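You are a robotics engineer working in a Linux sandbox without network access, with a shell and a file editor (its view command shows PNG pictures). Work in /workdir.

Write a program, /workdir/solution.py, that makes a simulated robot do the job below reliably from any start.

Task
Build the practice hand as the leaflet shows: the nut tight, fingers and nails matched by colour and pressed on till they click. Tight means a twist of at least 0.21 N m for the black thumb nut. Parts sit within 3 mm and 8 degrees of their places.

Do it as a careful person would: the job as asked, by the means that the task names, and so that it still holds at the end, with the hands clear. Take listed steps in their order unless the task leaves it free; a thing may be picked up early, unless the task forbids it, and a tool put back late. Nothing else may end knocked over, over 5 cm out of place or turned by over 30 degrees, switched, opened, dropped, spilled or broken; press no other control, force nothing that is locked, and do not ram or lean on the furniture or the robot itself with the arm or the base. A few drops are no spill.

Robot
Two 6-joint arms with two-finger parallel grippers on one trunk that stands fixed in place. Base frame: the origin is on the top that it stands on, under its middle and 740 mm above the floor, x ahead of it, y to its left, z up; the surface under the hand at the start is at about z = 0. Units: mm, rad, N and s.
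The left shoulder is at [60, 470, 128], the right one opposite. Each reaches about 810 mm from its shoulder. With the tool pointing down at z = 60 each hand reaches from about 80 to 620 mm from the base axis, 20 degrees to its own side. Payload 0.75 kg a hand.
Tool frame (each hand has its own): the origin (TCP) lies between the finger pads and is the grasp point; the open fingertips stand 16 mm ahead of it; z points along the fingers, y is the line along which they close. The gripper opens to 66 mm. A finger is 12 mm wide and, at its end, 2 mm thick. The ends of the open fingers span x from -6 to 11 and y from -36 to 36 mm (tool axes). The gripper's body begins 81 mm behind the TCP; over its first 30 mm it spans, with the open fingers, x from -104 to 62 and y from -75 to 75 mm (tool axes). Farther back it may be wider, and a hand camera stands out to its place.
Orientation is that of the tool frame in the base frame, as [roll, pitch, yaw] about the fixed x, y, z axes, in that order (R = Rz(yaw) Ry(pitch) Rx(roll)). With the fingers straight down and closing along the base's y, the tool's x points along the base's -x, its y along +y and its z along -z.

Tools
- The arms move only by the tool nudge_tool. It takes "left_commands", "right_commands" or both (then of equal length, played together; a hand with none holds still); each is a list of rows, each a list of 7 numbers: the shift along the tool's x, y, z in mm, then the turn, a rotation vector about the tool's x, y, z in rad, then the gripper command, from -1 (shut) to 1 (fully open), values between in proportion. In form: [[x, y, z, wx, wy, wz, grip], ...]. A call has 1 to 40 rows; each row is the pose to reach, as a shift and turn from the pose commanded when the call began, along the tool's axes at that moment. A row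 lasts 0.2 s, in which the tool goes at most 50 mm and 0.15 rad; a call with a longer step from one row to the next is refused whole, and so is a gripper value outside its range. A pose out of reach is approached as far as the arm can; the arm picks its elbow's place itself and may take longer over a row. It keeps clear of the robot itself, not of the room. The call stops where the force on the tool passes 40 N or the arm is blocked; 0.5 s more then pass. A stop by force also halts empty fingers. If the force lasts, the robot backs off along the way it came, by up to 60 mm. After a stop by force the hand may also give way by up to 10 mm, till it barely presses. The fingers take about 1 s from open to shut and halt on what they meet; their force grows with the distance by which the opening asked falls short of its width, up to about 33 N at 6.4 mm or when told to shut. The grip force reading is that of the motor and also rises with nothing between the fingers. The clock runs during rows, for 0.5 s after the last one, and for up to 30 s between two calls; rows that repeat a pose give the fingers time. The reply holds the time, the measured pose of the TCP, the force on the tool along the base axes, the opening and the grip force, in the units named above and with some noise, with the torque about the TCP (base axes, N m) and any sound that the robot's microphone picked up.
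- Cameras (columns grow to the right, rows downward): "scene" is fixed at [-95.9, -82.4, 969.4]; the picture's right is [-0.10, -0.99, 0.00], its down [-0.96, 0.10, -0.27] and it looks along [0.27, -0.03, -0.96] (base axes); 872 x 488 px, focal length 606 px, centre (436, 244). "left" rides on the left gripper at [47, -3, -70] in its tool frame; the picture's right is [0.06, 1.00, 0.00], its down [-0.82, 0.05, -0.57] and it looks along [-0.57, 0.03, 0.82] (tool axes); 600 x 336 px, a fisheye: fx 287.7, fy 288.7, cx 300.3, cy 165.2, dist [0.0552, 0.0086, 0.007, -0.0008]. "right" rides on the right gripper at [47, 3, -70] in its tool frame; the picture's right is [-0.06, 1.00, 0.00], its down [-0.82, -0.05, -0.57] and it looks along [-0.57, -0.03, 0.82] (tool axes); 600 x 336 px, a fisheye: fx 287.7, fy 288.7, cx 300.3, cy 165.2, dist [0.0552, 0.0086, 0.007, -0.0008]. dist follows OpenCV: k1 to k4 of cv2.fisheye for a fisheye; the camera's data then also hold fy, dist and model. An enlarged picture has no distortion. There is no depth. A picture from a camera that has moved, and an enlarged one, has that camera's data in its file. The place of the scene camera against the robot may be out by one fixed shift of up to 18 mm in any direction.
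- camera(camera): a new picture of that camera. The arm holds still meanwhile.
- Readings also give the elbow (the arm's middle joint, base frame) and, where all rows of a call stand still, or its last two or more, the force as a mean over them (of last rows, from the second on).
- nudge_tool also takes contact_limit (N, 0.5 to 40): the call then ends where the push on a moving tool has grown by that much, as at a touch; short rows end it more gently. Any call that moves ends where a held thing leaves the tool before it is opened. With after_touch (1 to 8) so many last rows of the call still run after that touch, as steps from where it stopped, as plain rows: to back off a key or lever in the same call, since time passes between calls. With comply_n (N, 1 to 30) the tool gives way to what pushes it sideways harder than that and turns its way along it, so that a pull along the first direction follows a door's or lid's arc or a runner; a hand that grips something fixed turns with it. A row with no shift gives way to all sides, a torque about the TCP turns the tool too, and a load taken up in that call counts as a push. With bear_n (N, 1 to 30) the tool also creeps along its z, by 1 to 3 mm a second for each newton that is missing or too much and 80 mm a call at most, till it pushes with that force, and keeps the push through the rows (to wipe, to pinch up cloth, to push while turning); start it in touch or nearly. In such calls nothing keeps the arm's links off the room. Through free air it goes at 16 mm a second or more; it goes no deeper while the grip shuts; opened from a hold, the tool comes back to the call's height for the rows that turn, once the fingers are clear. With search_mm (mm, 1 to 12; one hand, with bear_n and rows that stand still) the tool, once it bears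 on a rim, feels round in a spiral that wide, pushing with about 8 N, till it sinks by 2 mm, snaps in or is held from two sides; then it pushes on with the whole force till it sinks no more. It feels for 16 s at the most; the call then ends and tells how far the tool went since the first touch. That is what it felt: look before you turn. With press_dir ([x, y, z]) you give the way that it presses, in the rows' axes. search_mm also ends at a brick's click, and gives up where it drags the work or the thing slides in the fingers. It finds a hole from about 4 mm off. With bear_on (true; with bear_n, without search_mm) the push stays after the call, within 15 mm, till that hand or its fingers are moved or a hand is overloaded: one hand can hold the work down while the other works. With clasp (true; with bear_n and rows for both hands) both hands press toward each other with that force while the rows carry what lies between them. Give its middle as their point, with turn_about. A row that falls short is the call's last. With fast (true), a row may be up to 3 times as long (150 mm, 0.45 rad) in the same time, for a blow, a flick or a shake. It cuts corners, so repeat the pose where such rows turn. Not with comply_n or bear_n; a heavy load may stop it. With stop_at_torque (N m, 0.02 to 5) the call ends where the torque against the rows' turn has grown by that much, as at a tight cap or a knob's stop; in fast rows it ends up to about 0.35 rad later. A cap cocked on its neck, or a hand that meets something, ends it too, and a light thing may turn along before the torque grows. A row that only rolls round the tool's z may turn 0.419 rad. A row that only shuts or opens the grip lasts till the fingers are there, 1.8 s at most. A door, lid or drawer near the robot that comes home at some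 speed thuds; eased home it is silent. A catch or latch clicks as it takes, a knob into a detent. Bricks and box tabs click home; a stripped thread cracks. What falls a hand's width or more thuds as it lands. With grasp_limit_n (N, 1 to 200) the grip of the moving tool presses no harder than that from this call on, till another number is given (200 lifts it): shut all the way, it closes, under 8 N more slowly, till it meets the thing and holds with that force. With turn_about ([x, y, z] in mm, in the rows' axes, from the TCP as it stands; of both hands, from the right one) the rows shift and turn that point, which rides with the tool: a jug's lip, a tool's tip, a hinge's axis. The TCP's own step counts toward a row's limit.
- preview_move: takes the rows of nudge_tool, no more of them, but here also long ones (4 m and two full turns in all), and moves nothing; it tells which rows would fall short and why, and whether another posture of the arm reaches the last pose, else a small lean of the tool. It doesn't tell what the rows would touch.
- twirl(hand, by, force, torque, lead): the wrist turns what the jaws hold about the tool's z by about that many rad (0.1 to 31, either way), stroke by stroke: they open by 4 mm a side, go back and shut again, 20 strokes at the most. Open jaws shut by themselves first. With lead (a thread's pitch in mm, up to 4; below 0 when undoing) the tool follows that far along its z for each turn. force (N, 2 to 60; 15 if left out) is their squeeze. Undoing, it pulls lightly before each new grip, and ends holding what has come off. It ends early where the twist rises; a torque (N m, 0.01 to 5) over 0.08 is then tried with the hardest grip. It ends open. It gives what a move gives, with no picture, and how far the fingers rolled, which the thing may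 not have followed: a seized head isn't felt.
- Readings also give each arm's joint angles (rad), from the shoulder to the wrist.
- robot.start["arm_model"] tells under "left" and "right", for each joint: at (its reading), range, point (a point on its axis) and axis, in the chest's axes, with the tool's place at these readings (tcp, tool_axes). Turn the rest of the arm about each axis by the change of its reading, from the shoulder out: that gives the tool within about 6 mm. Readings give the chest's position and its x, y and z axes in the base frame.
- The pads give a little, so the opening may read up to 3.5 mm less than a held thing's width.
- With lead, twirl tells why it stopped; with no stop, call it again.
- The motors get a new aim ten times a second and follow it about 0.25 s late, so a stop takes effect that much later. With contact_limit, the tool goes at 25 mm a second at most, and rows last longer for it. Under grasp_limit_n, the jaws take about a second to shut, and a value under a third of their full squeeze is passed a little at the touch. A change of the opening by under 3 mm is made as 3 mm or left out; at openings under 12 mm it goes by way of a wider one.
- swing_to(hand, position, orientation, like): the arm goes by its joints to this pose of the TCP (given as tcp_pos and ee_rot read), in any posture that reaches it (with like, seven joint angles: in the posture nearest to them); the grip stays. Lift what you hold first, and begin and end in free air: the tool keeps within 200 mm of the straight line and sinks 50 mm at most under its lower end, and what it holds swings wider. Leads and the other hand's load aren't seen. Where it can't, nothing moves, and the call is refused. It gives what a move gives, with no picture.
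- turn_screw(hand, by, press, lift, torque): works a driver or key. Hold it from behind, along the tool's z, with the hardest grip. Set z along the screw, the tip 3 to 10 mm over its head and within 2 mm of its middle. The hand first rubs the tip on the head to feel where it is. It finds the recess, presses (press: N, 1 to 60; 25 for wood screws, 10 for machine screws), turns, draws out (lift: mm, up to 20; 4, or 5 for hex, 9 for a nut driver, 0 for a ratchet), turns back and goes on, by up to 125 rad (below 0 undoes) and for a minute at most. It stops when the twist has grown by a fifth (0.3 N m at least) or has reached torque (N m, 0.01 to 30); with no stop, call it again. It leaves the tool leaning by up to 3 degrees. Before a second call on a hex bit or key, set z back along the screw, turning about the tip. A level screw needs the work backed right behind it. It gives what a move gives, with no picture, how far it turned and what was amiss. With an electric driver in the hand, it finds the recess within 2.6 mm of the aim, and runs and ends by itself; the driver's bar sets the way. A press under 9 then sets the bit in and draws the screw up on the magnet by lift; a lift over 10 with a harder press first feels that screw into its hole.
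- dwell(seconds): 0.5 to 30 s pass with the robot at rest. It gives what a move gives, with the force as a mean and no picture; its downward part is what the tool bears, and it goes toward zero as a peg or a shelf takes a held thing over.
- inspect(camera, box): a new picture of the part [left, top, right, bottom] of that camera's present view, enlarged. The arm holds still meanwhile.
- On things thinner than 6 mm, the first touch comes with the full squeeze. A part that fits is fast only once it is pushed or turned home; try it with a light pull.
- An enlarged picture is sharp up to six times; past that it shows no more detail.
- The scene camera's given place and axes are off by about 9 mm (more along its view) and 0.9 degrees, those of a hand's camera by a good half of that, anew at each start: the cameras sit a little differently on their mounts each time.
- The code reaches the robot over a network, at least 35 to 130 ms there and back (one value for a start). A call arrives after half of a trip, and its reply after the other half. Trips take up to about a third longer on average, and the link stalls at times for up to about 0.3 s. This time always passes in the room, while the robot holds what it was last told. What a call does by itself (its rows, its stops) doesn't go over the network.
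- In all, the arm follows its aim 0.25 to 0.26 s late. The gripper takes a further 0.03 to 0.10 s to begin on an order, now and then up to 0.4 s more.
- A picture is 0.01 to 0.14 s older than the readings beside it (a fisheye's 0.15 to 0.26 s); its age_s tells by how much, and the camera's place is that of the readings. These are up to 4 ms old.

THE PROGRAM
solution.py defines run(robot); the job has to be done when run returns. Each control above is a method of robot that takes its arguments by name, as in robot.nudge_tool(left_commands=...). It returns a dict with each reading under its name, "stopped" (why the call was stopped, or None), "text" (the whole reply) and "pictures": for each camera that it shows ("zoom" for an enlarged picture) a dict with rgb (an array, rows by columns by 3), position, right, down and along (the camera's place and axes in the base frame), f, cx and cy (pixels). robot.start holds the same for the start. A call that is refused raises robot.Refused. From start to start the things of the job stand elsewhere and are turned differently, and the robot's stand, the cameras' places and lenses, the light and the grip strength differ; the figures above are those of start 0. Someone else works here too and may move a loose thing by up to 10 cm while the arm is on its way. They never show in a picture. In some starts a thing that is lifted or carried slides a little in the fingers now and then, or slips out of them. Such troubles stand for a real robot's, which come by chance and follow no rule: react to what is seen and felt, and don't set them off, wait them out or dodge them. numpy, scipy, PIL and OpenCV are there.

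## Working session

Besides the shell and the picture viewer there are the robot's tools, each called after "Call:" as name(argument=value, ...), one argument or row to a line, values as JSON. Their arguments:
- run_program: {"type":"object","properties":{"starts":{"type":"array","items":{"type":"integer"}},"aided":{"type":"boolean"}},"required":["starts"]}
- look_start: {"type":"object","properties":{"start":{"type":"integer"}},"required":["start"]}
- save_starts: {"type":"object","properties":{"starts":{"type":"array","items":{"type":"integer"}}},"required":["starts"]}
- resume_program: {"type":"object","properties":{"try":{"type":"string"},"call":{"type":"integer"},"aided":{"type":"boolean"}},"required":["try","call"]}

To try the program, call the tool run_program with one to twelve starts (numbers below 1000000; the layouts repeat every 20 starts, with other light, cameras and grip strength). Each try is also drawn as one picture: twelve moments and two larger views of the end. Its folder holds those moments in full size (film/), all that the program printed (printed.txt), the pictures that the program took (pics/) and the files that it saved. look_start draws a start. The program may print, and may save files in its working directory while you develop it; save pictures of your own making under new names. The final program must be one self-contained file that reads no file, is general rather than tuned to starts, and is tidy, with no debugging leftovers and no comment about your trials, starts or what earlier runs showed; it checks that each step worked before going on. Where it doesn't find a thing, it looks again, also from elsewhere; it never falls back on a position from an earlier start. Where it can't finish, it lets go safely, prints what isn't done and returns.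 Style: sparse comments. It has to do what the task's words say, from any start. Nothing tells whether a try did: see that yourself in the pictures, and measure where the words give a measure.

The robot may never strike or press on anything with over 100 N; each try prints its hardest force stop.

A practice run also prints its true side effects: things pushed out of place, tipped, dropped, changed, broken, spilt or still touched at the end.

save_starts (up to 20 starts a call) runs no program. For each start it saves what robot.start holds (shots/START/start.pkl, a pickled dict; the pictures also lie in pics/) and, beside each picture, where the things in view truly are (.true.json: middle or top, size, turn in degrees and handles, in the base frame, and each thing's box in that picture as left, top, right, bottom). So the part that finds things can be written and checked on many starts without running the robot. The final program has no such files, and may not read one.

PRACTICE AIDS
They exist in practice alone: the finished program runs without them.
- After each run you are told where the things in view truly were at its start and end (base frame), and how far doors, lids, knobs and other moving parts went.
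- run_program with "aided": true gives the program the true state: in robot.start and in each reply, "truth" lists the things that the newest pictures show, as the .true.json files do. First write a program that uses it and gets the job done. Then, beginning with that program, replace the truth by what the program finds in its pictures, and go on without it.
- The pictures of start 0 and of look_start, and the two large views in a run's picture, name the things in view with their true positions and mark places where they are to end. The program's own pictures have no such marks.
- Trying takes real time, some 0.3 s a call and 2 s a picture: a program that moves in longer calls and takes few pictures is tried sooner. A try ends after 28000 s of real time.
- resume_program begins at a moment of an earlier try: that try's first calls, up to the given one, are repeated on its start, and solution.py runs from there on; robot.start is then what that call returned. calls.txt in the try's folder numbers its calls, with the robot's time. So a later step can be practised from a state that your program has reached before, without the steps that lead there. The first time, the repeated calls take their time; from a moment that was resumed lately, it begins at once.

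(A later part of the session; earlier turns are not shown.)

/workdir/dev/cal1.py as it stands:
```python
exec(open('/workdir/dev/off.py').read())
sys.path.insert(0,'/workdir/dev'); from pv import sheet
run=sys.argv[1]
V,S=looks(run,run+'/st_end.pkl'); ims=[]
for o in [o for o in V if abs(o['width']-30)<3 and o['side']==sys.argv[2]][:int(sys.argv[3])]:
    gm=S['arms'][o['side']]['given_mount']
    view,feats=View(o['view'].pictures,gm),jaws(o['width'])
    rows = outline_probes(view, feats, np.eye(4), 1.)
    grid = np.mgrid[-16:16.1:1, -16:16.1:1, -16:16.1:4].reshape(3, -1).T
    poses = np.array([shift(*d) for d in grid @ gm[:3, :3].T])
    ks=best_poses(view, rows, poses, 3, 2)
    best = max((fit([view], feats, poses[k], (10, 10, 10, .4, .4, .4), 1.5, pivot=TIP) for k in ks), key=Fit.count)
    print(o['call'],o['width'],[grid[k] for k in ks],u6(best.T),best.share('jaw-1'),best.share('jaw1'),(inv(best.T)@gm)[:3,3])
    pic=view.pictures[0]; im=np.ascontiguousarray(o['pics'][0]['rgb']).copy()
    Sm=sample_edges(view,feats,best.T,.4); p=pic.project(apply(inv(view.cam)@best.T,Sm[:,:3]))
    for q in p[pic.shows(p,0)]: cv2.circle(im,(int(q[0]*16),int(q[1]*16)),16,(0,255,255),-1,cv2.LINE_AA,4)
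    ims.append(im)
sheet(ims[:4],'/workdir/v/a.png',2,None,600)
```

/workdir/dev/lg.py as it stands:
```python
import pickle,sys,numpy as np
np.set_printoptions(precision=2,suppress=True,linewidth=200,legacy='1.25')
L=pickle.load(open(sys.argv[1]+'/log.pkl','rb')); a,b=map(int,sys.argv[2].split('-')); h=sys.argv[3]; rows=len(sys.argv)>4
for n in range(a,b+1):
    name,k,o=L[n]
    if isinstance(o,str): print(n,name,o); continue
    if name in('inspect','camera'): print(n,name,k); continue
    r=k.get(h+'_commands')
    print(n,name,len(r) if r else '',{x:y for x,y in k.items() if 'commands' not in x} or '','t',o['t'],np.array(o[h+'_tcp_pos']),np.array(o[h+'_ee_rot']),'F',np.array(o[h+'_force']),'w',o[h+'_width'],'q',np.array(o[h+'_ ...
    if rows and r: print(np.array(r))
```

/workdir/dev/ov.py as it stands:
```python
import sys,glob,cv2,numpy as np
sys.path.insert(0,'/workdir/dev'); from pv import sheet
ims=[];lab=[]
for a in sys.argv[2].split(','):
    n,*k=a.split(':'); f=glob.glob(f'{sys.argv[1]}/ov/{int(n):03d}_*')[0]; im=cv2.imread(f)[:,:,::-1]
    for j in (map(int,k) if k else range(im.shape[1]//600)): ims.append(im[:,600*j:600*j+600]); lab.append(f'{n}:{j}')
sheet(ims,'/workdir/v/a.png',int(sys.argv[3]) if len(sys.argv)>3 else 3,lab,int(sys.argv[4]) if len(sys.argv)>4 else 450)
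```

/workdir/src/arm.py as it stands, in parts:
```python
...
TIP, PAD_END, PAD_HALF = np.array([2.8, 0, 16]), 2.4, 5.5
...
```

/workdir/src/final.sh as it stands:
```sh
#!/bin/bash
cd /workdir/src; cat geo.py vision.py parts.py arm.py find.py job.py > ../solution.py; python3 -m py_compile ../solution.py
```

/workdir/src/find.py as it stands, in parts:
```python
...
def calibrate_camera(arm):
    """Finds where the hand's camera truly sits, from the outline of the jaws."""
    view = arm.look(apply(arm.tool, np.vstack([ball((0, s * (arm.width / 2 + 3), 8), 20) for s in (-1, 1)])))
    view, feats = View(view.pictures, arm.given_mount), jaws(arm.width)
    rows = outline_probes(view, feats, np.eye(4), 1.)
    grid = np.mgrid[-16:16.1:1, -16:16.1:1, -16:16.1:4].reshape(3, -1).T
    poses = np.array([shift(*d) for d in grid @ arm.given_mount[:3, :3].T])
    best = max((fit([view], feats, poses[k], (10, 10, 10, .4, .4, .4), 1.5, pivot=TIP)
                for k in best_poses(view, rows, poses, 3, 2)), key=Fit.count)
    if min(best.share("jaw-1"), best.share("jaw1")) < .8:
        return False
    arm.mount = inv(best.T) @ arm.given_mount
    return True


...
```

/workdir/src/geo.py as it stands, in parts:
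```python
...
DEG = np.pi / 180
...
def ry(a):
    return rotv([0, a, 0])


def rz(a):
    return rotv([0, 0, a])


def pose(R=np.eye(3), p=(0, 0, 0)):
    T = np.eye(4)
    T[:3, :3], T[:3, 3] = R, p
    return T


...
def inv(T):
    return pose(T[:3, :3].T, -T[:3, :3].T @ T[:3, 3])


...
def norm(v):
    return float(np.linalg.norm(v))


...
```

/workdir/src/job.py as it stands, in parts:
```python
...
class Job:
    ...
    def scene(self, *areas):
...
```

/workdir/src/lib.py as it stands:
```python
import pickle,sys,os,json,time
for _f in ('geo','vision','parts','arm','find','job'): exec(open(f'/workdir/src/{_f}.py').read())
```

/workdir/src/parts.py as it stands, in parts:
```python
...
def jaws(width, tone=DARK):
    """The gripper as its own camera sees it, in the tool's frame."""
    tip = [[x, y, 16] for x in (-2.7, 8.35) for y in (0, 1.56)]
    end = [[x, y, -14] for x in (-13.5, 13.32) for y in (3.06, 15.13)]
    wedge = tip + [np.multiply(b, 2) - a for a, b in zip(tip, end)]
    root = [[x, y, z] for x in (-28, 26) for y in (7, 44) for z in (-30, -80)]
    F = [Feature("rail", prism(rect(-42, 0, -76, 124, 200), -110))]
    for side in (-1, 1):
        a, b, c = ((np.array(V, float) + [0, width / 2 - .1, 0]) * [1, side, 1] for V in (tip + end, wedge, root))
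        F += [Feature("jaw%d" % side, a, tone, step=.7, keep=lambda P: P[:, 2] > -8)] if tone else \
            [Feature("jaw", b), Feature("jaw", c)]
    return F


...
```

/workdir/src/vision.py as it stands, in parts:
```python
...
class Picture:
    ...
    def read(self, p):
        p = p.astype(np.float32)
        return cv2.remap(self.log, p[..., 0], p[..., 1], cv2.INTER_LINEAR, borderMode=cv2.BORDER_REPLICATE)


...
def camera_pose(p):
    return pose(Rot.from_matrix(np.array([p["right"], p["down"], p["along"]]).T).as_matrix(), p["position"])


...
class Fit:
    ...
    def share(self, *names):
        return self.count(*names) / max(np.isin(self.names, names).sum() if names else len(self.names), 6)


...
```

```bash
cd /workdir/src; cp job.py job_v4.py; cp arm.py arm_v4.py; python3 - <<'E'
import re
s=open('parts.py').read()
s=s.replace("""tip = [[x, y, 16] for x in (-2.7, 8.35) for y in (0, 1.56)]
    end = [[x, y, -14] for x in (-13.5, 13.32) for y in (3.06, 15.13)]""","""tip = [[x, y, 17] for x in (-2.54, 7.63) for y in (0, 1.65)]
    end = [[x, y, -13] for x in (-12.87, 13.51) for y in (2.9, 15.14)]""")
open('parts.py','w').write(s)
s=open('find.py').read()
s=s.replace("(10, 10, 10, .4, .4, .4), 1.5, pivot=TIP)","(10, 10, 10, .3, .3, .3), 1.5, pivot=TIP)").replace('best.share("jaw1")) < .8','best.share("jaw1")) < .75')
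open('find.py','w').write(s)
E
cd ../dev; sed -i 's/(10, 10, 10, .4, .4, .4)/(10,10,10,.3,.3,.3)/' cal1.py; python3 cal1.py 050_start1 right 6; cd ../runs; sed -n 1,110p 050_start5/notes.txt | cut -c1-220 | grep -v "ov- search"
```

```text
21 29.9 [array([ -7.,   2., -12.]), array([-8.,  1., -8.]), array([ -7.,   2., -16.])] [ 5.81 -7.21 -9.34 -0.05  0.15  0.02] 0.9315068493150684 1.0 [ 41.34   9.96 -60.54]
23 29.9 [array([ -8.,   1., -12.]), array([-8.,  0., -8.]), array([ -7.,   2., -16.])] [ 5.81 -7.21 -9.36 -0.03  0.13  0.02] 0.9041095890410958 0.8404255319148937 [ 41.33   9.93 -60.54]
25 29.9 [array([-8.,  0., -8.]), array([ -7.,   1., -12.]), array([ -7.,   2., -16.])] [ 5.81 -7.22 -9.35 -0.04  0.13 -0.02] 1.0 0.9361702127659575 [ 41.33   9.97 -60.54]
27 29.9 [array([-8.,  1., -8.]), array([ -8.,   2., -12.]), array([ -7.,   2., -16.])] [ 5.83 -7.22 -9.42 -0.06  0.13 -0.02] 1.0 0.9893617021276596 [ 41.31  10.   -60.47]
29 29.9 [array([ -6.,   3., -16.]), array([ -7.,   2., -12.]), array([-8.,  1., -8.])] [ 5.83 -7.2  -9.34 -0.05  0.21  0.06] 0.7945205479452054 0.6595744680851063 [ 41.41   9.92 -60.49]
31 29.9 [array([ -6.,   2., -16.]), array([ -6.,   4., -16.]), array([ -7.,   0., -16.])] [  8.59  -5.22 -17.72  -0.08   0.37   0.93] 0.6714285714285714 0.6129032258064516 [ 38.87   7.37 -52.02]
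plate [303.93 -35.64   0.     0.     0.    -0.95]
  calibrated left 0.0 [-0.   -0.53 -0.1  -1.44 -4.57  0.95] [ 43.56  -1.05 -65.78]
  calibrated left 0.9 [-0.   -0.15 -0.6  -1.93 -3.48  3.37] [ 44.51  -0.87 -65.15]
  calibrated left 2.1 [-0.   -0.36 -0.36 -2.02 -3.44  3.45] [ 44.49  -1.02 -65.18]
  calibrated left 2.3 [-0.   -0.33 -0.37 -2.02 -3.44  3.41] [ 44.49  -1.01 -65.19]
  calibrated right 0.0 [ 0.   -0.15 -0.3  -1.2  -0.9   2.17] [ 49.5    3.77 -68.77]
  calibrated right 1.4 [ 0.   -0.72  0.69 -0.92 -0.9   2.19] [ 50.05   3.79 -68.37]
  calibrated right 1.2 [-0.   -0.37  0.3  -1.11 -0.49  1.8 ] [ 50.55   3.68 -68.02]
  calibrated right 1.4 [-0.   -0.32  0.19 -1.12 -0.51  1.62] [ 50.49   3.75 -68.06]
== pink_block call 36 cpu 11
  grip left 0.87 [-9.3   0.   21.32] 25 0
  grip right -2.27 [ 9.3  -0.   21.32] 25 180
  grip left 0.87 [-9.3   0.   21.32] 25 0
  ov1 search pink block floor 10 (array([ 90.4 , 236.97,  17.85]), 124.1, 0.3, 0.95, False)
  grip left 0.87 [-9.3   0.   21.32] 25 0
  ov2 pink block 0.97 d [-0.41 -0.21 -0.21 -0.07 -0.08  0.09] edge 119/119 hole 50/56
  settle True 2 [0.5  0.38] [-0.38 -0.32  0.25] [[-1, -24, -14, -4, 0, -5], [2, 4, -2, 2, 8, 4]]
    sink [ 90.8  238.3   16.09] [-0.1  1.2  3. ] 60.0
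  descend [1.58 0.4 ]
  ov3 pink block 0.94 d [ 0.04  0.02 -0.38  0.38  0.07 -0.02] edge 98/98 hole 47/56
picked pink block width 45.1 tip in part [ 1.03 -0.02  8.77] tilt 25.3 camera x 0.9
  ov4 pink block 0.93 d [-0.04 -0.03 -0.02 -0.12  0.2  -0.  ] edge 98/98 hole 45/56
  ov5 asm 0.97 d [ 0.85  1.   -1.05  0.25 -0.1   0.13] edge 94/94 post 81/81 top 34/40 stud 20/20
  settle True 5 [ 0.31 -1.38] [ 0.21  0.22 -0.03] [[-2, -36, -15, -1, -1, -3], [1, -16, -3, 7, 7, 4]]
  ov6 pink block 0.92 d [ 0.01 -0.01 -0.   -0.03 -0.02  0.02] edge 97/98 hole 44/56
  ov7 asm 0.92 d [ 0.19  0.09 -0.01 -0.11 -0.03  0.02] edge 93/93 top 33/42 post 81/81 stud 4/14
  settle True 1 [ 0.21 -0.72] [ 0.05 -0.   -0.08] [[-2, -36, -15, -1, -1, -3], [1, -17, -3, 7, 7, 4]]
    sink [287.19 -34.17  85.34] [ 1.67 -5.07  3.49] 45.1
    sink [287.25 -34.88  82.73] [ 0.02 -1.37  3.28] 45.1
    sink [286.99 -34.3   76.17] [ 0.36 -2.65  3.47] 45.1
    sink [287.04 -34.64  70.95] [ 0.22 -1.87  3.55] 45.1
    sink [287.32 -35.16  67.86] [-0.6  -3.66  7.05] 45.1
    sink [287.37 -35.15  67.68] [-1.12 -8.6  13.17] 45.1
    sink [287.38 -35.17  67.72] [-1.74 -6.83 15.68] 45.1
    sink [287.39 -35.24  67.62] [-1.1 -9.9 14.9] 45.1
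    sink [287.74 -34.62  67.8 ] [-5.9 12.2  6.7] 45.1
    sink [287.72 -34.25  67.81] [-5.  12.4  5.7] 45.1
  lower 40.4 [-5.  12.4  5.7]
  ov8 pink block 0.95 d [ 0.02  0.    0.03  0.02 -0.25  0.03] edge 98/98 hole 48/56
  ov9 asm 0.95 d [-0.03 -0.11  0.11  0.09 -0.03 -0.03] edge 96/96 post 82/85 top 45/54 stud 31/31
  settle True 3 [ 0.22 -1.64] [-0.26  0.03 -0.3 ] [[-1, -30, -20, 0, 1, -3], [2, -7, -7, 9, 10, 5]]
  ov10 pink block 0.91 d [-0.02  0.    0.    0.05 -0.11 -0.  ] edge 98/98 hole 42/56
  ov11 asm 0.94 d [ 0.09  0.22 -0.15 -0.01  0.02  0.02] edge 93/93 post 99/107 top 49/60 stud 31/31 pin 10/10
  settle True 1 [0.19 0.55] [ 0.12 -0.08 -0.04] [[-1, -31, -19, 0, -1, -3], [2, -7, -5, 8, 9, 4]]
    sink [287.86 -34.97  67.86] [-0.41 -3.33  9.5 ] 45.1
    sink [287.87 -35.14  67.75] [-1.6  -7.73 15.17] 45.1
    sink [287.88 -35.09  67.71] [-1.74 -6.98 17.05] 45.1
    sink [287.92 -35.42  67.69] [-2.8 -2.5 15.5] 45.1
    sink [287.95 -34.93  67.71] [-5.3 12.2  7.7] 45.1
    sink [287.85 -34.9   67.68] [-4.6 13.2  8.8] 45.1
  lower 40.5 [-4.6 13.2  8.8]
  ov12 pink block 0.94 d [ 0.02 -0.    0.05 -0.   -0.28  0.03] edge 98/98 hole 46/56
  ov13 asm 0.94 d [-0.1  -0.27  0.13  0.04 -0.01 -0.05] edge 94/94 post 82/87 top 44/54 stud 23/23
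  settle True 3 [0.66 0.28] [ 0.06 -0.08  0.09] [[0, -31, -16, -1, -5, -2], [5, -7, 0, 8, 6, 6]]
  ov14 pink block 0.90 d [ 0.    0.01 -0.01 -0.01 -0.03  0.01] edge 98/98 hole 40/56
  ov15 asm 0.94 d [ 0.43 -0.21 -0.16 -0.04  0.03  0.  ] edge 95/95 post 93/100 top 49/60 stud 26/26 pin 9/9
  settle True 12 [ 1.02 -1.55] [ 0.23  0.02 -0.06] [[5, -32, -20, 4, -2, -1], [13, -9, -7, 14, 8, 7]]
    sink [288.11 -35.43  67.69] [-3.38 -7.33 14.71] 45.1
    sink [288.21 -35.48  67.64] [-4.21 -6.26 15.69] 45.1
    sink [288.32 -35.41  67.69] [-6.33 -0.86 16.36] 45.1
    sink [288.34 -35.76  67.56] [-5.9 -2.8 14.6] 45.1
    sink [288.5  -35.52  67.66] [-9.7 16.8  9.6] 45.1
    sink [288.58 -35.47  67.69] [-10.2  14.8   9.1] 45.1
  lower 40.4 [-10.2  14.8   9.1]
  ov16 pink block 0.92 d [ 0.01 -0.01  0.03 -0.03 -0.24  0.02] edge 98/98 hole 43/56
  ov17 asm 0.94 d [ 0.53  0.    0.17 -0.01 -0.06 -0.02] edge 92/92 post 86/90 top 47/57 stud 20/20 pin 0/3
  settle True 3 [0.87 0.39] [-0.06 -0.13 -0.15] [[4, -30, -20, 5, -4, -4], [12, -6, -3, 14, 9, 4]]
  ov18 pink block 0.91 d [-0.01  0.01  0.    0.02 -0.05  0.01] edge 99/99 hole 42/56
  ov19 asm 0.93 d [ 0.13 -0.02  0.05  0.01  0.07  0.04] edge 95/95 post 93/100 top 47/60 stud 26/26 pin 8/8
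  settle True 5 [ 0.61 -0.85] [0.19 0.15 0.03] [[3, -32, -18, 3, -2, -5], [9, -9, 0, 12, 10, 4]]
    sink [288.75 -34.19  67.86] [-1.77 -9.41 14.42] 45.1
    sink [288.84 -34.41  67.88] [-4.83  4.02 11.66] 45.1
    sink [288.86 -34.63  67.83] [-3.43 -4.73 18.35] 45.1
    sink [288.85 -35.78  67.51] [-2.6 -4.  16.8] 45.1
    sink [288.93 -35.49  67.33] [-5.8 12.1  9.2] 45.1
    sink [289.01 -35.43  67.28] [-2.4  7.2  9.5] 45.1
  lower 39.9 [-2.4  7.2  9.5]
  ov20 pink block 0.95 d [ 0.03 -0.02  0.08  0.03 -0.54  0.04] edge 99/99 hole 48/56
  ov21 asm 0.95 d [ 0.21 -0.43 -0.03  0.01 -0.06 -0.04] edge 92/92 post 83/86 top 44/54 stud 23/23
  settle True 2 [0.33 0.57] [-0.28  0.01  0.29] [[3, -30, -19, 4, 0, -4], [9, -6, -1, 11, 12, 2]]
  ov22 pink block 0.90 d [-0.01  0.02  0.   -0.01  0.01 -0.  ] edge 99/99 hole 41/56
  ov23 asm 0.91 d [ 0.17  0.3   0.15 -0.01  0.02  0.01] edge 95/95 post 92/98 top 47/60 stud 25/25 pin 1/7
  settle True 1 [0.35 1.01] [-0.03 -0.03 -0.13] [[3, -30, -18, 4, -1, -6], [10, -6, 0, 11, 11, 1]]
    sink [289.   -33.97  67.68] [ -0.02 -11.4   13.57] 45.1
    sink [289.09 -34.04  67.65] [-1.39 -9.42 16.06] 45.1
    sink [289.08 -34.25  67.67] [-4.08 -1.95 17.68] 45.1
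    sink [289.22 -35.54  67.61] [-2.3 -9.7 18. ] 45.1
    sink [289.28 -35.39  67.59] [-7.2 12.   9.5] 45.1
    sink [289.38 -34.4   67.49] [-6.1 11.1 10.6] 45.1
  lower 40.1 [-6.1 11.1 10.6]
  ov24 pink block 0.94 d [ 0.02  0.    0.06 -0.01 -0.33 -0.  ] edge 99/99 hole 47/56
  ov25 asm 0.95 d [-0.16 -0.03 -0.17  0.01 -0.   -0.02] edge 94/94 post 83/86 top 44/54 stud 21/21
  settle True 3 [ 0.61 -0.38] [-0.1  -0.09  0.43] [[2, -32, -15, 4, -1, -4], [8, -9, -2, 11, 7, 1]]
  ov26 pink block 0.90 d [ 0.01 -0.01 -0.02 -0.03 -0.04  0.01] edge 97/98 hole 42/56
  ov27 asm 0.89 d [ 0.29  0.19  0.09 -0.17  0.01  0.1 ] edge 95/95 post 89/101 top 42/60 stud 31/31 pin 5/8
  settle True 5 [0.24 0.71] [ 0.03  0.05 -0.07] [[2, -35, -19, 3, 0, 0], [8, -14, -8, 9, 8, 6]]
```

```bash
cd /workdir/runs; python3 /workdir/dev/ov.py 050_start5 8:0,10:0,11:0,14:0,22:0,7:0 3 500; sed -n 110,150p 050_start5/notes.txt | cut -c1-200
```

```text
  settle True 5 [0.24 0.71] [ 0.03  0.05 -0.07] [[2, -35, -19, 3, 0, 0], [8, -14, -8, 9, 8, 6]]
    sink [289.41 -35.83  69.52] [-0.98 -1.83  4.76] 45.1
    sink [289.2  -36.03  67.81] [-2.36 -3.62  8.44] 45.1
    sink [289.22 -36.14  67.84] [-2.62 -5.85 12.02] 45.1
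    sink [289.35 -35.97  67.69] [-2.8  -7.04 15.32] 45.1
    sink [289.37 -36.18  67.64] [-2.  -7.5 15.1] 45.1
    sink [289.42 -35.77  67.74] [-7.5 16.7  5.8] 45.1
    sink [289.6  -35.64  67.5 ] [-6.6 15.6  6.3] 45.1
  lower 40.1 [-6.6 15.6  6.3]
  ov28 pink block 0.93 d [ 0.01 -0.    0.04  0.07 -0.22  0.02] edge 97/98 hole 46/56
  ov29 asm 0.95 d [ 0.33 -0.72 -0.05  0.15 -0.02 -0.12] edge 95/95 post 83/84 top 38/50 stud 20/20
  settle True 12 [0.59 2.42] [-0.16  0.12  0.23] [[0, -33, -12, 0, -6, -4], [5, -12, 3, 7, 4, 3]]
  ov30 pink block 0.90 d [-0.01  0.    0.07 -0.05 -0.55 -0.01] edge 98/98 hole 41/56
  ov31 asm 0.92 d [0.52 0.21 0.41 0.01 0.02 0.04] edge 94/94 post 87/92 top 47/60 stud 27/27 pin 0/4
  settle True 3 [0.54 1.43] [-0.15  0.1   0.21] [[1, -32, -12, 1, -7, -4], [6, -10, 3, 8, 4, 3]]
    sink [289.66 -34.92  67.65] [-0.96 -5.72 11.43] 45.1
    sink [289.88 -35.09  59.31] [-0.39 -2.39  3.93] 45.1
    sink [289.5  -34.61  50.12] [-0.15 -2.47  4.01] 45.1
    sink [289.95 -35.47  41.1 ] [-0.39 -2.85  4.09] 45.1
    sink [289.89 -34.6   31.72] [-0.31 -2.78  3.87] 45.1
    sink [290.08 -34.66  25.76] [-0.61 -5.46 10.44] 45.1
  lower -2.1 [-0.61 -5.46 10.44]
  ov32 asm 0.78 d [-0.56 -0.89 -0.54  0.59  0.02 -0.4 ] edge 133/144 post 127/158 top 41/60 stud 24/31 pin 3/25
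  ov33 pink block 0.96 d [ 0.68 -0.59  3.41 -1.34 -0.01  0.15] edge 119/119 hole 10/16
offset pink block [ 0.68 -0.82  3.41 -1.34 -0.01  0.15] clicked False
  grip left 0.87 [-9.3   0.   21.32] 25 0
  # 215 preview_move right hand would fall short: row 7, 8, 9, 10, 11, 12, 13 (row 7: the arm would meet the other arm; short by 23.0 mm and 0.157 rad; no clear posture reaches the last pose from here
  grip right 0.86 [-9.3   0.   21.32] 25 0
  grip left 0.87 [-9.3   0.   21.32] 25 0
  ov34 search pink block floor 17 None
  ov35 search pink block floor 8 None
  ov36 search pink block floor 0 None
  ov37 search pink block floor 30 None
  ov38 search pink block floor 42 None
  ov39 search pink block floor 54 None
  ov40 search pink block floor 62 None
  ov41 search pink block floor 17 (array([289.33, -34.  ,  27.08]), 179.1, 1.4, 0.61, False)
  ov42 search pink block floor 8 (array([289.34, -33.98,  27.06]), 179.1, 1.4, 0.59, False)
  ov43 search pink block floor 0 (array([289.34, -33.98,  27.03]), -0.9, 1.4, 0.6, False)
  ov44 search pink block floor 30 (array([289.35, -34.02,  27.17]), 179.1, 1.2, 0.57, False)
  ov45 search pink block floor 42 (array([289.36, -34.02,  27.21]), 179.1, 1.1, 0.58, False)
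```

View /workdir/v/a.png

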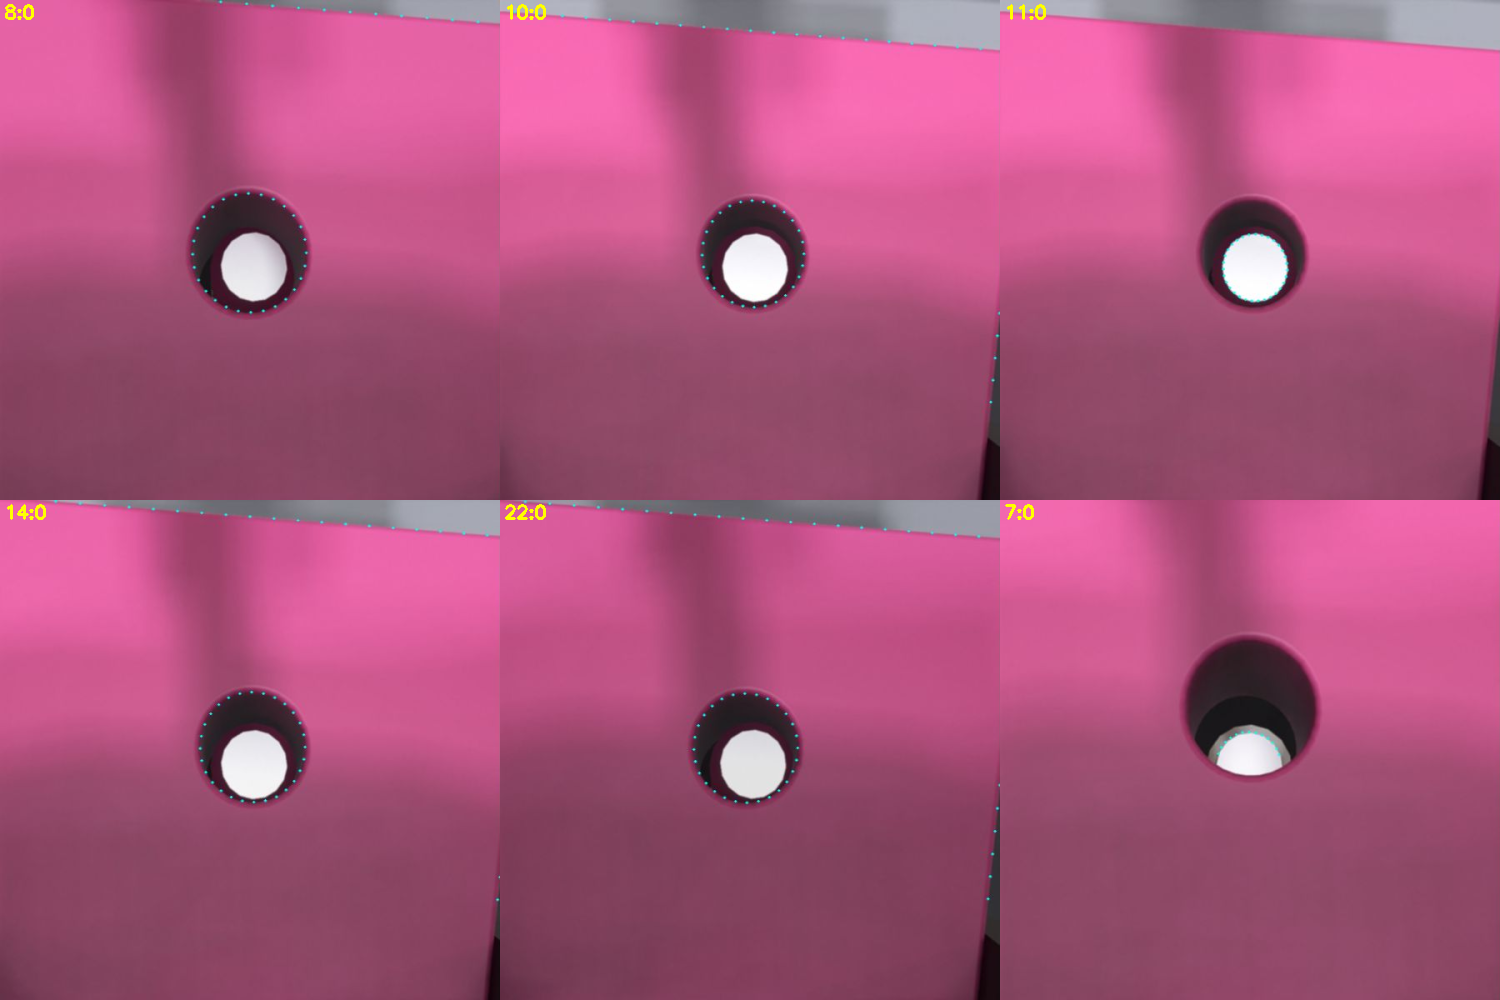

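```bash
cd /workdir/runs; python3 /workdir/dev/ov.py 050_start5 10:1,11:1,22:1,23:1,33:0,33:1 3 500; python3 - <<'E'
import json,glob
for k in range(20):
    d=json.load(open(glob.glob(f'/workdir/shots/{k}/pics/*scene.true.json')[0]))
    if k==0: print(str(d)[:900])
    L=d if isinstance(d,list) else d.get('things',d)
    print(k,[(t['name'][:6],t.get('size')) for t in L if any(w in t['name'] for w in ('block','palm','nut','washer'))])
E
```

```text
{'time_s': 0.0, 'things': [{'name': 'black trainer plate', 'centre': [233.0, -40.0, 44.0], 'size': [190.0, 235.0, 72.0], 'yaw': -90.0, 'tilt': 0, 'foot_top_z': [8.0, 80.0], 'box': [329, 150, 455, 295]}, {'name': 'pink wrist block', 'centre': [42.0, 184.0, 10.0], 'size': [46.0, 74.0, 20.0], 'yaw': -4.0, 'tilt': 0, 'foot_top_z': [0.0, 20.0], 'box': [232, 335, 284, 367]}, {'name': 'practice palm', 'centre': [301.0, 205.0, 19.0], 'size': [108.0, 149.0, 22.0], 'yaw': -76.0, 'tilt': 0, 'foot_top_z': [8.0, 30.0], 'box': [210, 154, 283, 240]}, {'name': 'wrist washer', 'centre': [235.0, 95.0, 17.0], 'size': [22.0, 22.0, 2.0], 'yaw': -90.0, 'tilt': 0, 'foot_top_z': [16.0, 18.0], 'box': [301, 220, 315, 233]}, {'name': 'black thumb nut', 'centre': [165.0, 95.0, 16.0], 'size': [30.0, 30.0, 15.0], 'yaw': -90.0, 'tilt': 0, 'foot_top_z': [8.0, 23.0], 'box': [300, 258, 320, 277]}, {'name': 'practice thum
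0 [('pink w', [46.0, 74.0, 20.0]), ('practi', [108.0, 149.0, 22.0]), ('wrist ', [22.0, 22.0, 2.0]), ('black ', [30.0, 30.0, 15.0])]
1 [('pink w', [46.0, 74.0, 20.0]), ('practi', [108.0, 149.0, 22.0]), ('wrist ', [22.0, 22.0, 2.0]), ('black ', [30.0, 30.0, 15.0])]
2 [('pink w', [46.0, 74.0, 20.0]), ('practi', [108.0, 149.0, 22.0]), ('wrist ', [22.0, 22.0, 2.0]), ('black ', [30.0, 30.0, 15.0])]
3 [('pink w', [46.0, 74.0, 20.0]), ('practi', [108.0, 149.0, 22.0]), ('wrist ', [22.0, 22.0, 2.0]), ('black ', [30.0, 30.0, 15.0])]
4 [('pink w', [46.0, 74.0, 20.0]), ('practi', [108.0, 149.0, 22.0]), ('wrist ', [22.0, 22.0, 2.0]), ('black ', [30.0, 30.0, 15.0])]
5 [('pink w', [46.0, 74.0, 20.0]), ('practi', [108.0, 149.0, 22.0]), ('wrist ', [22.0, 22.0, 2.0]), ('black ', [30.0, 30.0, 15.0])]
6 [('pink w', [46.0, 74.0, 20.0]), ('practi', [108.0, 149.0, 22.0]), ('wrist ', [22.0, 22.0, 2.0]), ('black ', [30.0, 30.0, 15.0])]
7 [('pink w', [46.0, 74.0, 20.0]), ('practi', [108.0, 149.0, 22.0]), ('wrist ', [22.0, 22.0, 2.0]), ('black ', [30.0, 30.0, 15.0])]
8 [('pink w', [46.0, 74.0, 20.0]), ('practi', [108.0, 149.0, 22.0]), ('wrist ', [22.0, 22.0, 2.0]), ('black ', [30.0, 30.0, 15.0])]
9 [('pink w', [46.0, 74.0, 20.0]), ('practi', [108.0, 149.0, 22.0]), ('wrist ', [22.0, 22.0, 2.0]), ('black ', [30.0, 30.0, 15.0])]
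10 [('pink w', [46.0, 74.0, 20.0]), ('practi', [108.0, 149.0, 22.0]), ('wrist ', [22.0, 22.0, 2.0]), ('black ', [30.0, 30.0, 15.0])]
11 [('pink w', [46.0, 74.0, 20.0]), ('practi', [108.0, 149.0, 22.0]), ('wrist ', [22.0, 22.0, 2.0]), ('black ', [30.0, 30.0, 15.0])]
12 [('pink w', [46.0, 74.0, 20.0]), ('practi', [108.0, 149.0, 22.0]), ('wrist ', [22.0, 22.0, 2.0]), ('black ', [30.0, 30.0, 15.0])]
13 [('pink w', [46.0, 74.0, 20.0]), ('practi', [108.0, 149.0, 22.0]), ('wrist ', [22.0, 22.0, 2.0]), ('black ', [30.0, 30.0, 15.0])]
14 [('pink w', [46.0, 74.0, 20.0]), ('practi', [108.0, 149.0, 22.0]), ('wrist ', [22.0, 22.0, 2.0]), ('black ', [30.0, 30.0, 15.0])]
15 [('pink w', [46.0, 74.0, 20.0]), ('practi', [108.0, 149.0, 22.0]), ('wrist ', [22.0, 22.0, 2.0]), ('black ', [30.0, 30.0, 15.0])]
16 [('pink w', [46.0, 74.0, 20.0]), ('practi', [108.0, 149.0, 22.0]), ('wrist ', [22.0, 22.0, 2.0]), ('black ', [30.0, 30.0, 15.0])]
17 [('pink w', [46.0, 74.0, 20.0]), ('practi', [108.0, 149.0, 22.0]), ('wrist ', [22.0, 22.0, 2.0]), ('black ', [30.0, 30.0, 15.0])]
18 [('pink w', [46.0, 74.0, 20.0]), ('practi', [108.0, 149.0, 22.0]), ('wrist ', [22.0, 22.0, 2.0]), ('black ', [30.0, 30.0, 15.0])]
19 [('pink w', [46.0, 74.0, 20.0]), ('practi', [108.0, 149.0, 22.0]), ('wrist ', [22.0, 22.0, 2.0]), ('black ', [30.0, 30.0, 15.0])]
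```

View /workdir/v/a.png

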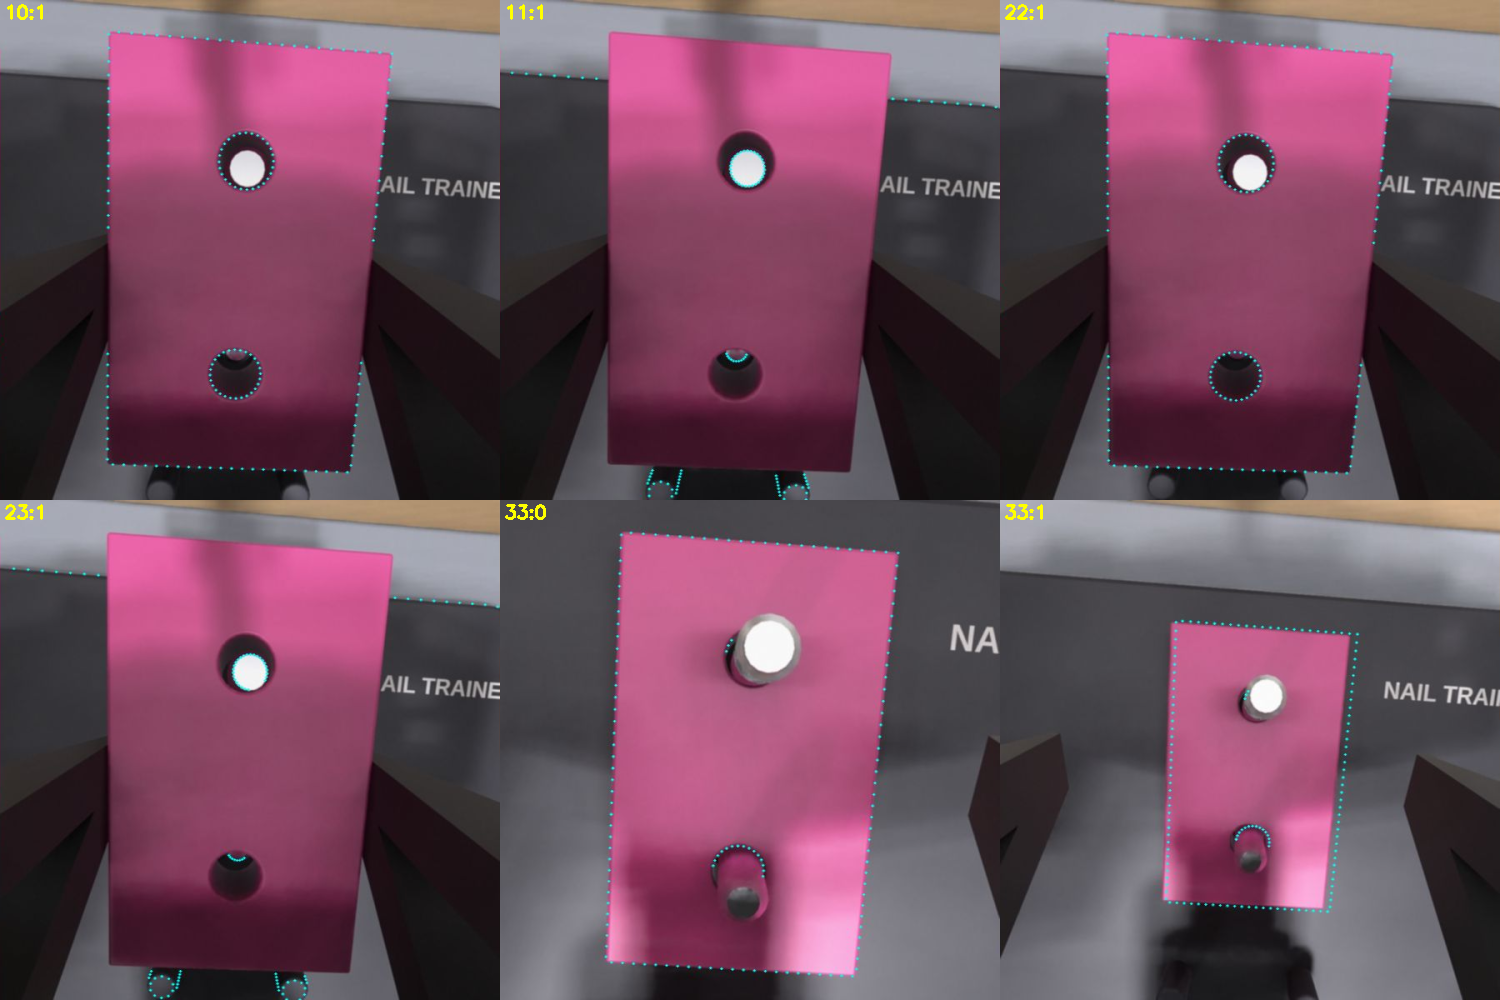

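```bash
cd /workdir/runs; for r in 050_*; do echo $r $(grep -E "^  lower|^== (pink_block|palm|washer|thumb_nut)" $r/notes.txt | awk '{if($1=="==")printf "| %s ",$2; else printf "%s ",$2}'); done; python3 - <<'E'
exec(open('/workdir/dev/off.py').read())
D=[]
for run in sorted(glob.glob('/workdir/runs/050_*')):
    L=pickle.load(open(run+'/log.pkl','rb'))
    for i in range(1,len(L)-1):
        n,k,r=L[i]
        if n=='inspect' and k['camera']!='scene' and L[i-1][0]=='nudge_tool' and isinstance(L[i-1][2],dict):
            s=k['camera']; p=r['pictures']['zoom']; c0=camera_pose(p); pr=L[i-1][2]
            T=pose(Rot.from_euler('xyz',pr[s+'_ee_rot']).as_matrix(),pr[s+'_tcp_pos'])
            gm=pose(ry(-35.08*DEG)@rz(np.pi/2),(47,-2.7*(1 if s=='left' else -1),-70)); gm[:3,:3]=rz(-3.425*DEG*(1 if s=='left' else -1))@gm[:3,:3]
            d0=norm((c0@inv(gm))[:3,3]-T[:3,3])
            d1=norm(camera_pose(L[i+1][2]['pictures']['zoom'])[:3,3]-c0[:3,3]) if L[i+1][0]=='inspect' and L[i+1][1]['camera']==s else np.nan
            rows=np.array(L[i-1][1].get(s+'_commands',[[0]*7]))
            D.append((d0,d1,p.get('age_s',np.nan),run[-7:],i,len(rows),np.linalg.norm(np.diff(rows[-4:,:3],axis=0),axis=1)))
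A=np.array([d[:3] for d in D]); print(len(A)); print(np.nanpercentile(A,[50,90,97,99,100],axis=0))
for d in sorted(D,key=lambda d:-np.nan_to_num(d[1]))[:12]: print(d)
print()
for d in sorted(D,key=lambda d:-d[0])[:8]: print(d)
print([d for d in D if d[3]=='_start5' and 200<d[4]<215])
E
python3 /workdir/dev/lg.py 050_start5 203-213 left r | cut -c1-260
```

```text
050_start0 | pink_block -1.0 | palm 2.0 | washer -0.0 | thumb_nut -2.0
050_start1
050_start10 | pink_block -1.1 | palm -0.2 | washer -0.9 | thumb_nut -1.9
050_start16 | pink_block -1.3 | palm -1.0 | washer -0.4 | thumb_nut -1.7
050_start18 | pink_block -1.4 | palm -1.3 | washer 0.1 | thumb_nut -1.8
050_start2 | pink_block -0.7 | palm -1.4 | washer -1.5 | thumb_nut -1.9
050_start3 | pink_block 61.7 -0.8 | palm -0.0 | washer -1.6 | thumb_nut 11.1 -1.7
050_start4 | pink_block 40.1 -2.0 | palm -0.3 | washer -0.8 | thumb_nut -0.3
050_start5 | pink_block 40.4 40.5 40.4 39.9 40.1 40.1 -2.1
050_start6 | pink_block -0.6 | palm 1.2 | washer
050_start7 | pink_block -2.0 | palm -1.5 | washer -2.3 | thumb_nut -3.0
050_start8 | pink_block -1.7 | palm 0.5 | washer -0.1 | thumb_nut 7.6 -1.7
1384
[[0.7  0.1  0.21]
 [1.03 0.14 0.25]
 [1.48 0.28 0.26]
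 [1.82 0.52 0.26]
 [2.45 0.83 0.26]]
(0.9769565449480176, 0.830662386291821, 0.193, 'start10', 357, 33, array([17.37, 19.35,  0.  ]))
(0.42868162909450014, 0.8124038404635884, 0.223, '_start0', 171, 17, array([ 4.6 , 24.38,  0.  ]))
(1.1366497250851133, 0.7071067811865375, 0.234, 'start16', 724, 3, array([14.94,  0.  ]))
(1.3413683842478237, 0.5830951894845116, 0.194, 'start16', 220, 3, array([17.05,  0.  ]))
(0.8425399356997769, 0.5744562646537998, 0.159, '_start3', 95, 4, array([32.47, 17.33,  0.  ]))
(0.28787450846392953, 0.5385164807134462, 0.195, 'start16', 203, 16, array([ 1.48, 18.77,  0.  ]))
(1.1248677690463418, 0.5196152422706665, 0.202, '_start4', 704, 29, array([15.99, 10.9 ,  0.  ]))
(0.7289827741373254, 0.5, 0.206, 'start18', 178, 3, array([19.25,  0.  ]))
(0.768214615632669, 0.4472135954999635, 0.241, 'start18', 775, 10, array([2.85, 2.85, 0.  ]))
(0.39761576744896054, 0.4242640687119312, 0.206, '_start0', 765, 4, array([32.28, 24.28,  0.  ]))
(0.9711193128356809, 0.4000000000000057, 0.249, 'start18', 507, 28, array([ 6.31, 29.69,  0.  ]))
(0.9446141998329964, 0.39999999999997726, 0.228, 'start16', 416, 28, array([ 6.21, 28.26,  0.  ]))

(2.4475873280301825, nan, 0.229, '_start6', 265, 5, array([15.37, 15.51,  0.  ]))
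(2.365197838789841, nan, 0.251, '_start6', 262, 1, array([], dtype=float64))
(2.2834404837409092, nan, 0.173, '_start2', 909, 40, array([3.96, 2.85, 1.74]))
(2.2348388663761085, 0.14142135623730398, 0.216, '_start5', 211, 5, array([25.55, 11.7 ,  0.  ]))
(2.227622880099935, nan, 0.244, '_start6', 300, 40, array([21.25, 17.02,  0.  ]))
(2.1241776135508923, nan, 0.232, '_start6', 24, 13, array([6.13, 2.63, 0.  ]))
(2.1098972302174146, 0.0, 0.221, '_start8', 566, 40, array([8.1 , 7.89, 7.66]))
(2.107380649743508, nan, 0.244, '_start6', 317, 8, array([21.73,  8.86,  0.  ]))
[(2.2348388663761085, 0.14142135623730398, 0.216, '_start5', 211, 5, array([25.55, 11.7 ,  0.  ]))]
203 nudge_tool 5  t 399.7 [303.8 -28.6  69.4] [-3.09 -0.42  0.04] F [-0.5 -2.2  3.1] w 45.1 q [ 1.26  0.73  0.    1.05 -0.44  1.33 -1.73] 
[[-0.65  0.11  1.59 -0.    0.    0.   -1.  ]
 [-1.3   0.21  3.19 -0.    0.    0.   -1.  ]
 [-1.96  0.31  4.78 -0.    0.    0.   -1.  ]
 [-1.96  0.31  4.78 -0.    0.    0.   -1.  ]
 [-1.96  0.31  4.78 -0.    0.    0.   -1.  ]]
204 nudge_tool 6  t 401.6 [303.5 -28.1  60.3] [-3.09 -0.42  0.04] F [-0.5 -2.5  4.2] w 45.1 q [ 1.26  0.73  0.    1.06 -0.43  1.31 -1.72] 
[[-0.83  0.09  1.92 -0.    0.    0.   -1.  ]
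 [-1.66  0.18  3.84 -0.    0.    0.   -1.  ]
 [-2.5   0.26  5.76 -0.    0.    0.   -1.  ]
 [-3.34  0.32  7.67 -0.    0.    0.   -1.  ]
 [-3.34  0.32  7.67 -0.    0.    0.   -1.  ]
 [-3.34  0.32  7.67 -0.    0.    0.   -1.  ]]
205 nudge_tool 6  t 403.4 [304.  -28.9  51.3] [-3.09 -0.42  0.04] F [ 0.1 -2.8  3.6] w 45.1 q [ 1.26  0.74  0.    1.08 -0.44  1.28 -1.71] 
[[-0.87  0.17  2.13 -0.    0.    0.   -1.  ]
 [-1.75  0.33  4.25 -0.    0.    0.   -1.  ]
 [-2.63  0.49  6.38 -0.    0.    0.   -1.  ]
 [-3.51  0.63  8.5  -0.    0.    0.   -1.  ]
 [-3.51  0.63  8.5  -0.    0.    0.   -1.  ]
 [-3.51  0.63  8.5  -0.    0.    0.   -1.  ]]
206 nudge_tool 6  t 405.2 [304.  -27.9  41.9] [-3.09 -0.42  0.04] F [ 0.1 -3.   4.1] w 45.1 q [ 1.26  0.75  0.    1.1  -0.44  1.25 -1.7 ] 
[[-0.9   0.06  2.06 -0.    0.    0.   -1.  ]
 [-1.8   0.1   4.12 -0.    0.    0.   -1.  ]
 [-2.7   0.14  6.17 -0.    0.    0.   -1.  ]
 [-3.61  0.17  8.23 -0.    0.    0.   -1.  ]
 [-3.61  0.17  8.23 -0.    0.    0.   -1.  ]
 [-3.61  0.17  8.23 -0.    0.    0.   -1.  ]]
207 nudge_tool 6  t 407.1 [304.2 -28.   36. ] [-3.09 -0.42  0.04] F [-0.2 -6.6 11.2] w 45.1 q [ 1.26  0.76  0.    1.11 -0.45  1.24 -1.69] 
[[-0.93  0.16  2.14 -0.    0.    0.   -1.  ]
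 [-1.86  0.31  4.28 -0.    0.    0.   -1.  ]
 [-2.8   0.45  6.41 -0.    0.    0.   -1.  ]
 [-3.75  0.58  8.54 -0.    0.    0.   -1.  ]
 [-3.75  0.58  8.54 -0.    0.    0.   -1.  ]
 [-3.75  0.58  8.54 -0.    0.    0.   -1.  ]]
208 nudge_tool 2  t 408.1 [304.1 -28.2  35.9] [-3.09 -0.43  0.04] F [ 2.7 -9.4  1.4] w 45.1 q [ 1.26  0.76  0.    1.11 -0.45  1.24 -1.69] 
[[  5.21   0.46 -10.72  -0.01   0.01  -0.01  -1.  ]
 [  5.21   0.46 -10.72  -0.01   0.01  -0.01  -1.  ]]
209 nudge_tool 3  t 409.5 [305.3 -27.4  35.6] [-3.09 -0.42  0.04] F [ 1.6 -6.7  0. ] w 58.0 q [ 1.26  0.76  0.    1.11 -0.45  1.24 -1.69] 
[[0.   0.   0.   0.   0.   0.   0.76]
 [0.   0.   0.   0.   0.   0.   0.76]
 [0.   0.   0.   0.   0.   0.   0.76]]
210 nudge_tool 5  t 411.4 [306.3 -24.9 103. ] [-3.08 -0.42  0.05] F [  5.4 -17.6  -1. ] w 58.0 q [ 1.26  0.7   0.    0.98 -0.43  1.43 -1.77] 
[[ 12.85  -0.07 -16.68  -0.01   0.    -0.01   0.76]
 [ 23.14  -1.48 -40.05  -0.01  -0.    -0.02   0.76]
 [ 33.39  -2.88 -63.42  -0.01  -0.    -0.02   0.76]
 [ 33.14  -2.59 -75.11  -0.01  -0.    -0.01   0.76]
 [ 33.14  -2.59 -75.11  -0.01  -0.    -0.01   0.76]]
211 inspect {'camera': 'left', 'box': [220, 117, 387, 127]}
212 inspect {'camera': 'left', 'box': [175, 111, 422, 121]}
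213 inspect {'camera': 'left', 'box': [0, 0, 600, 336]}
```

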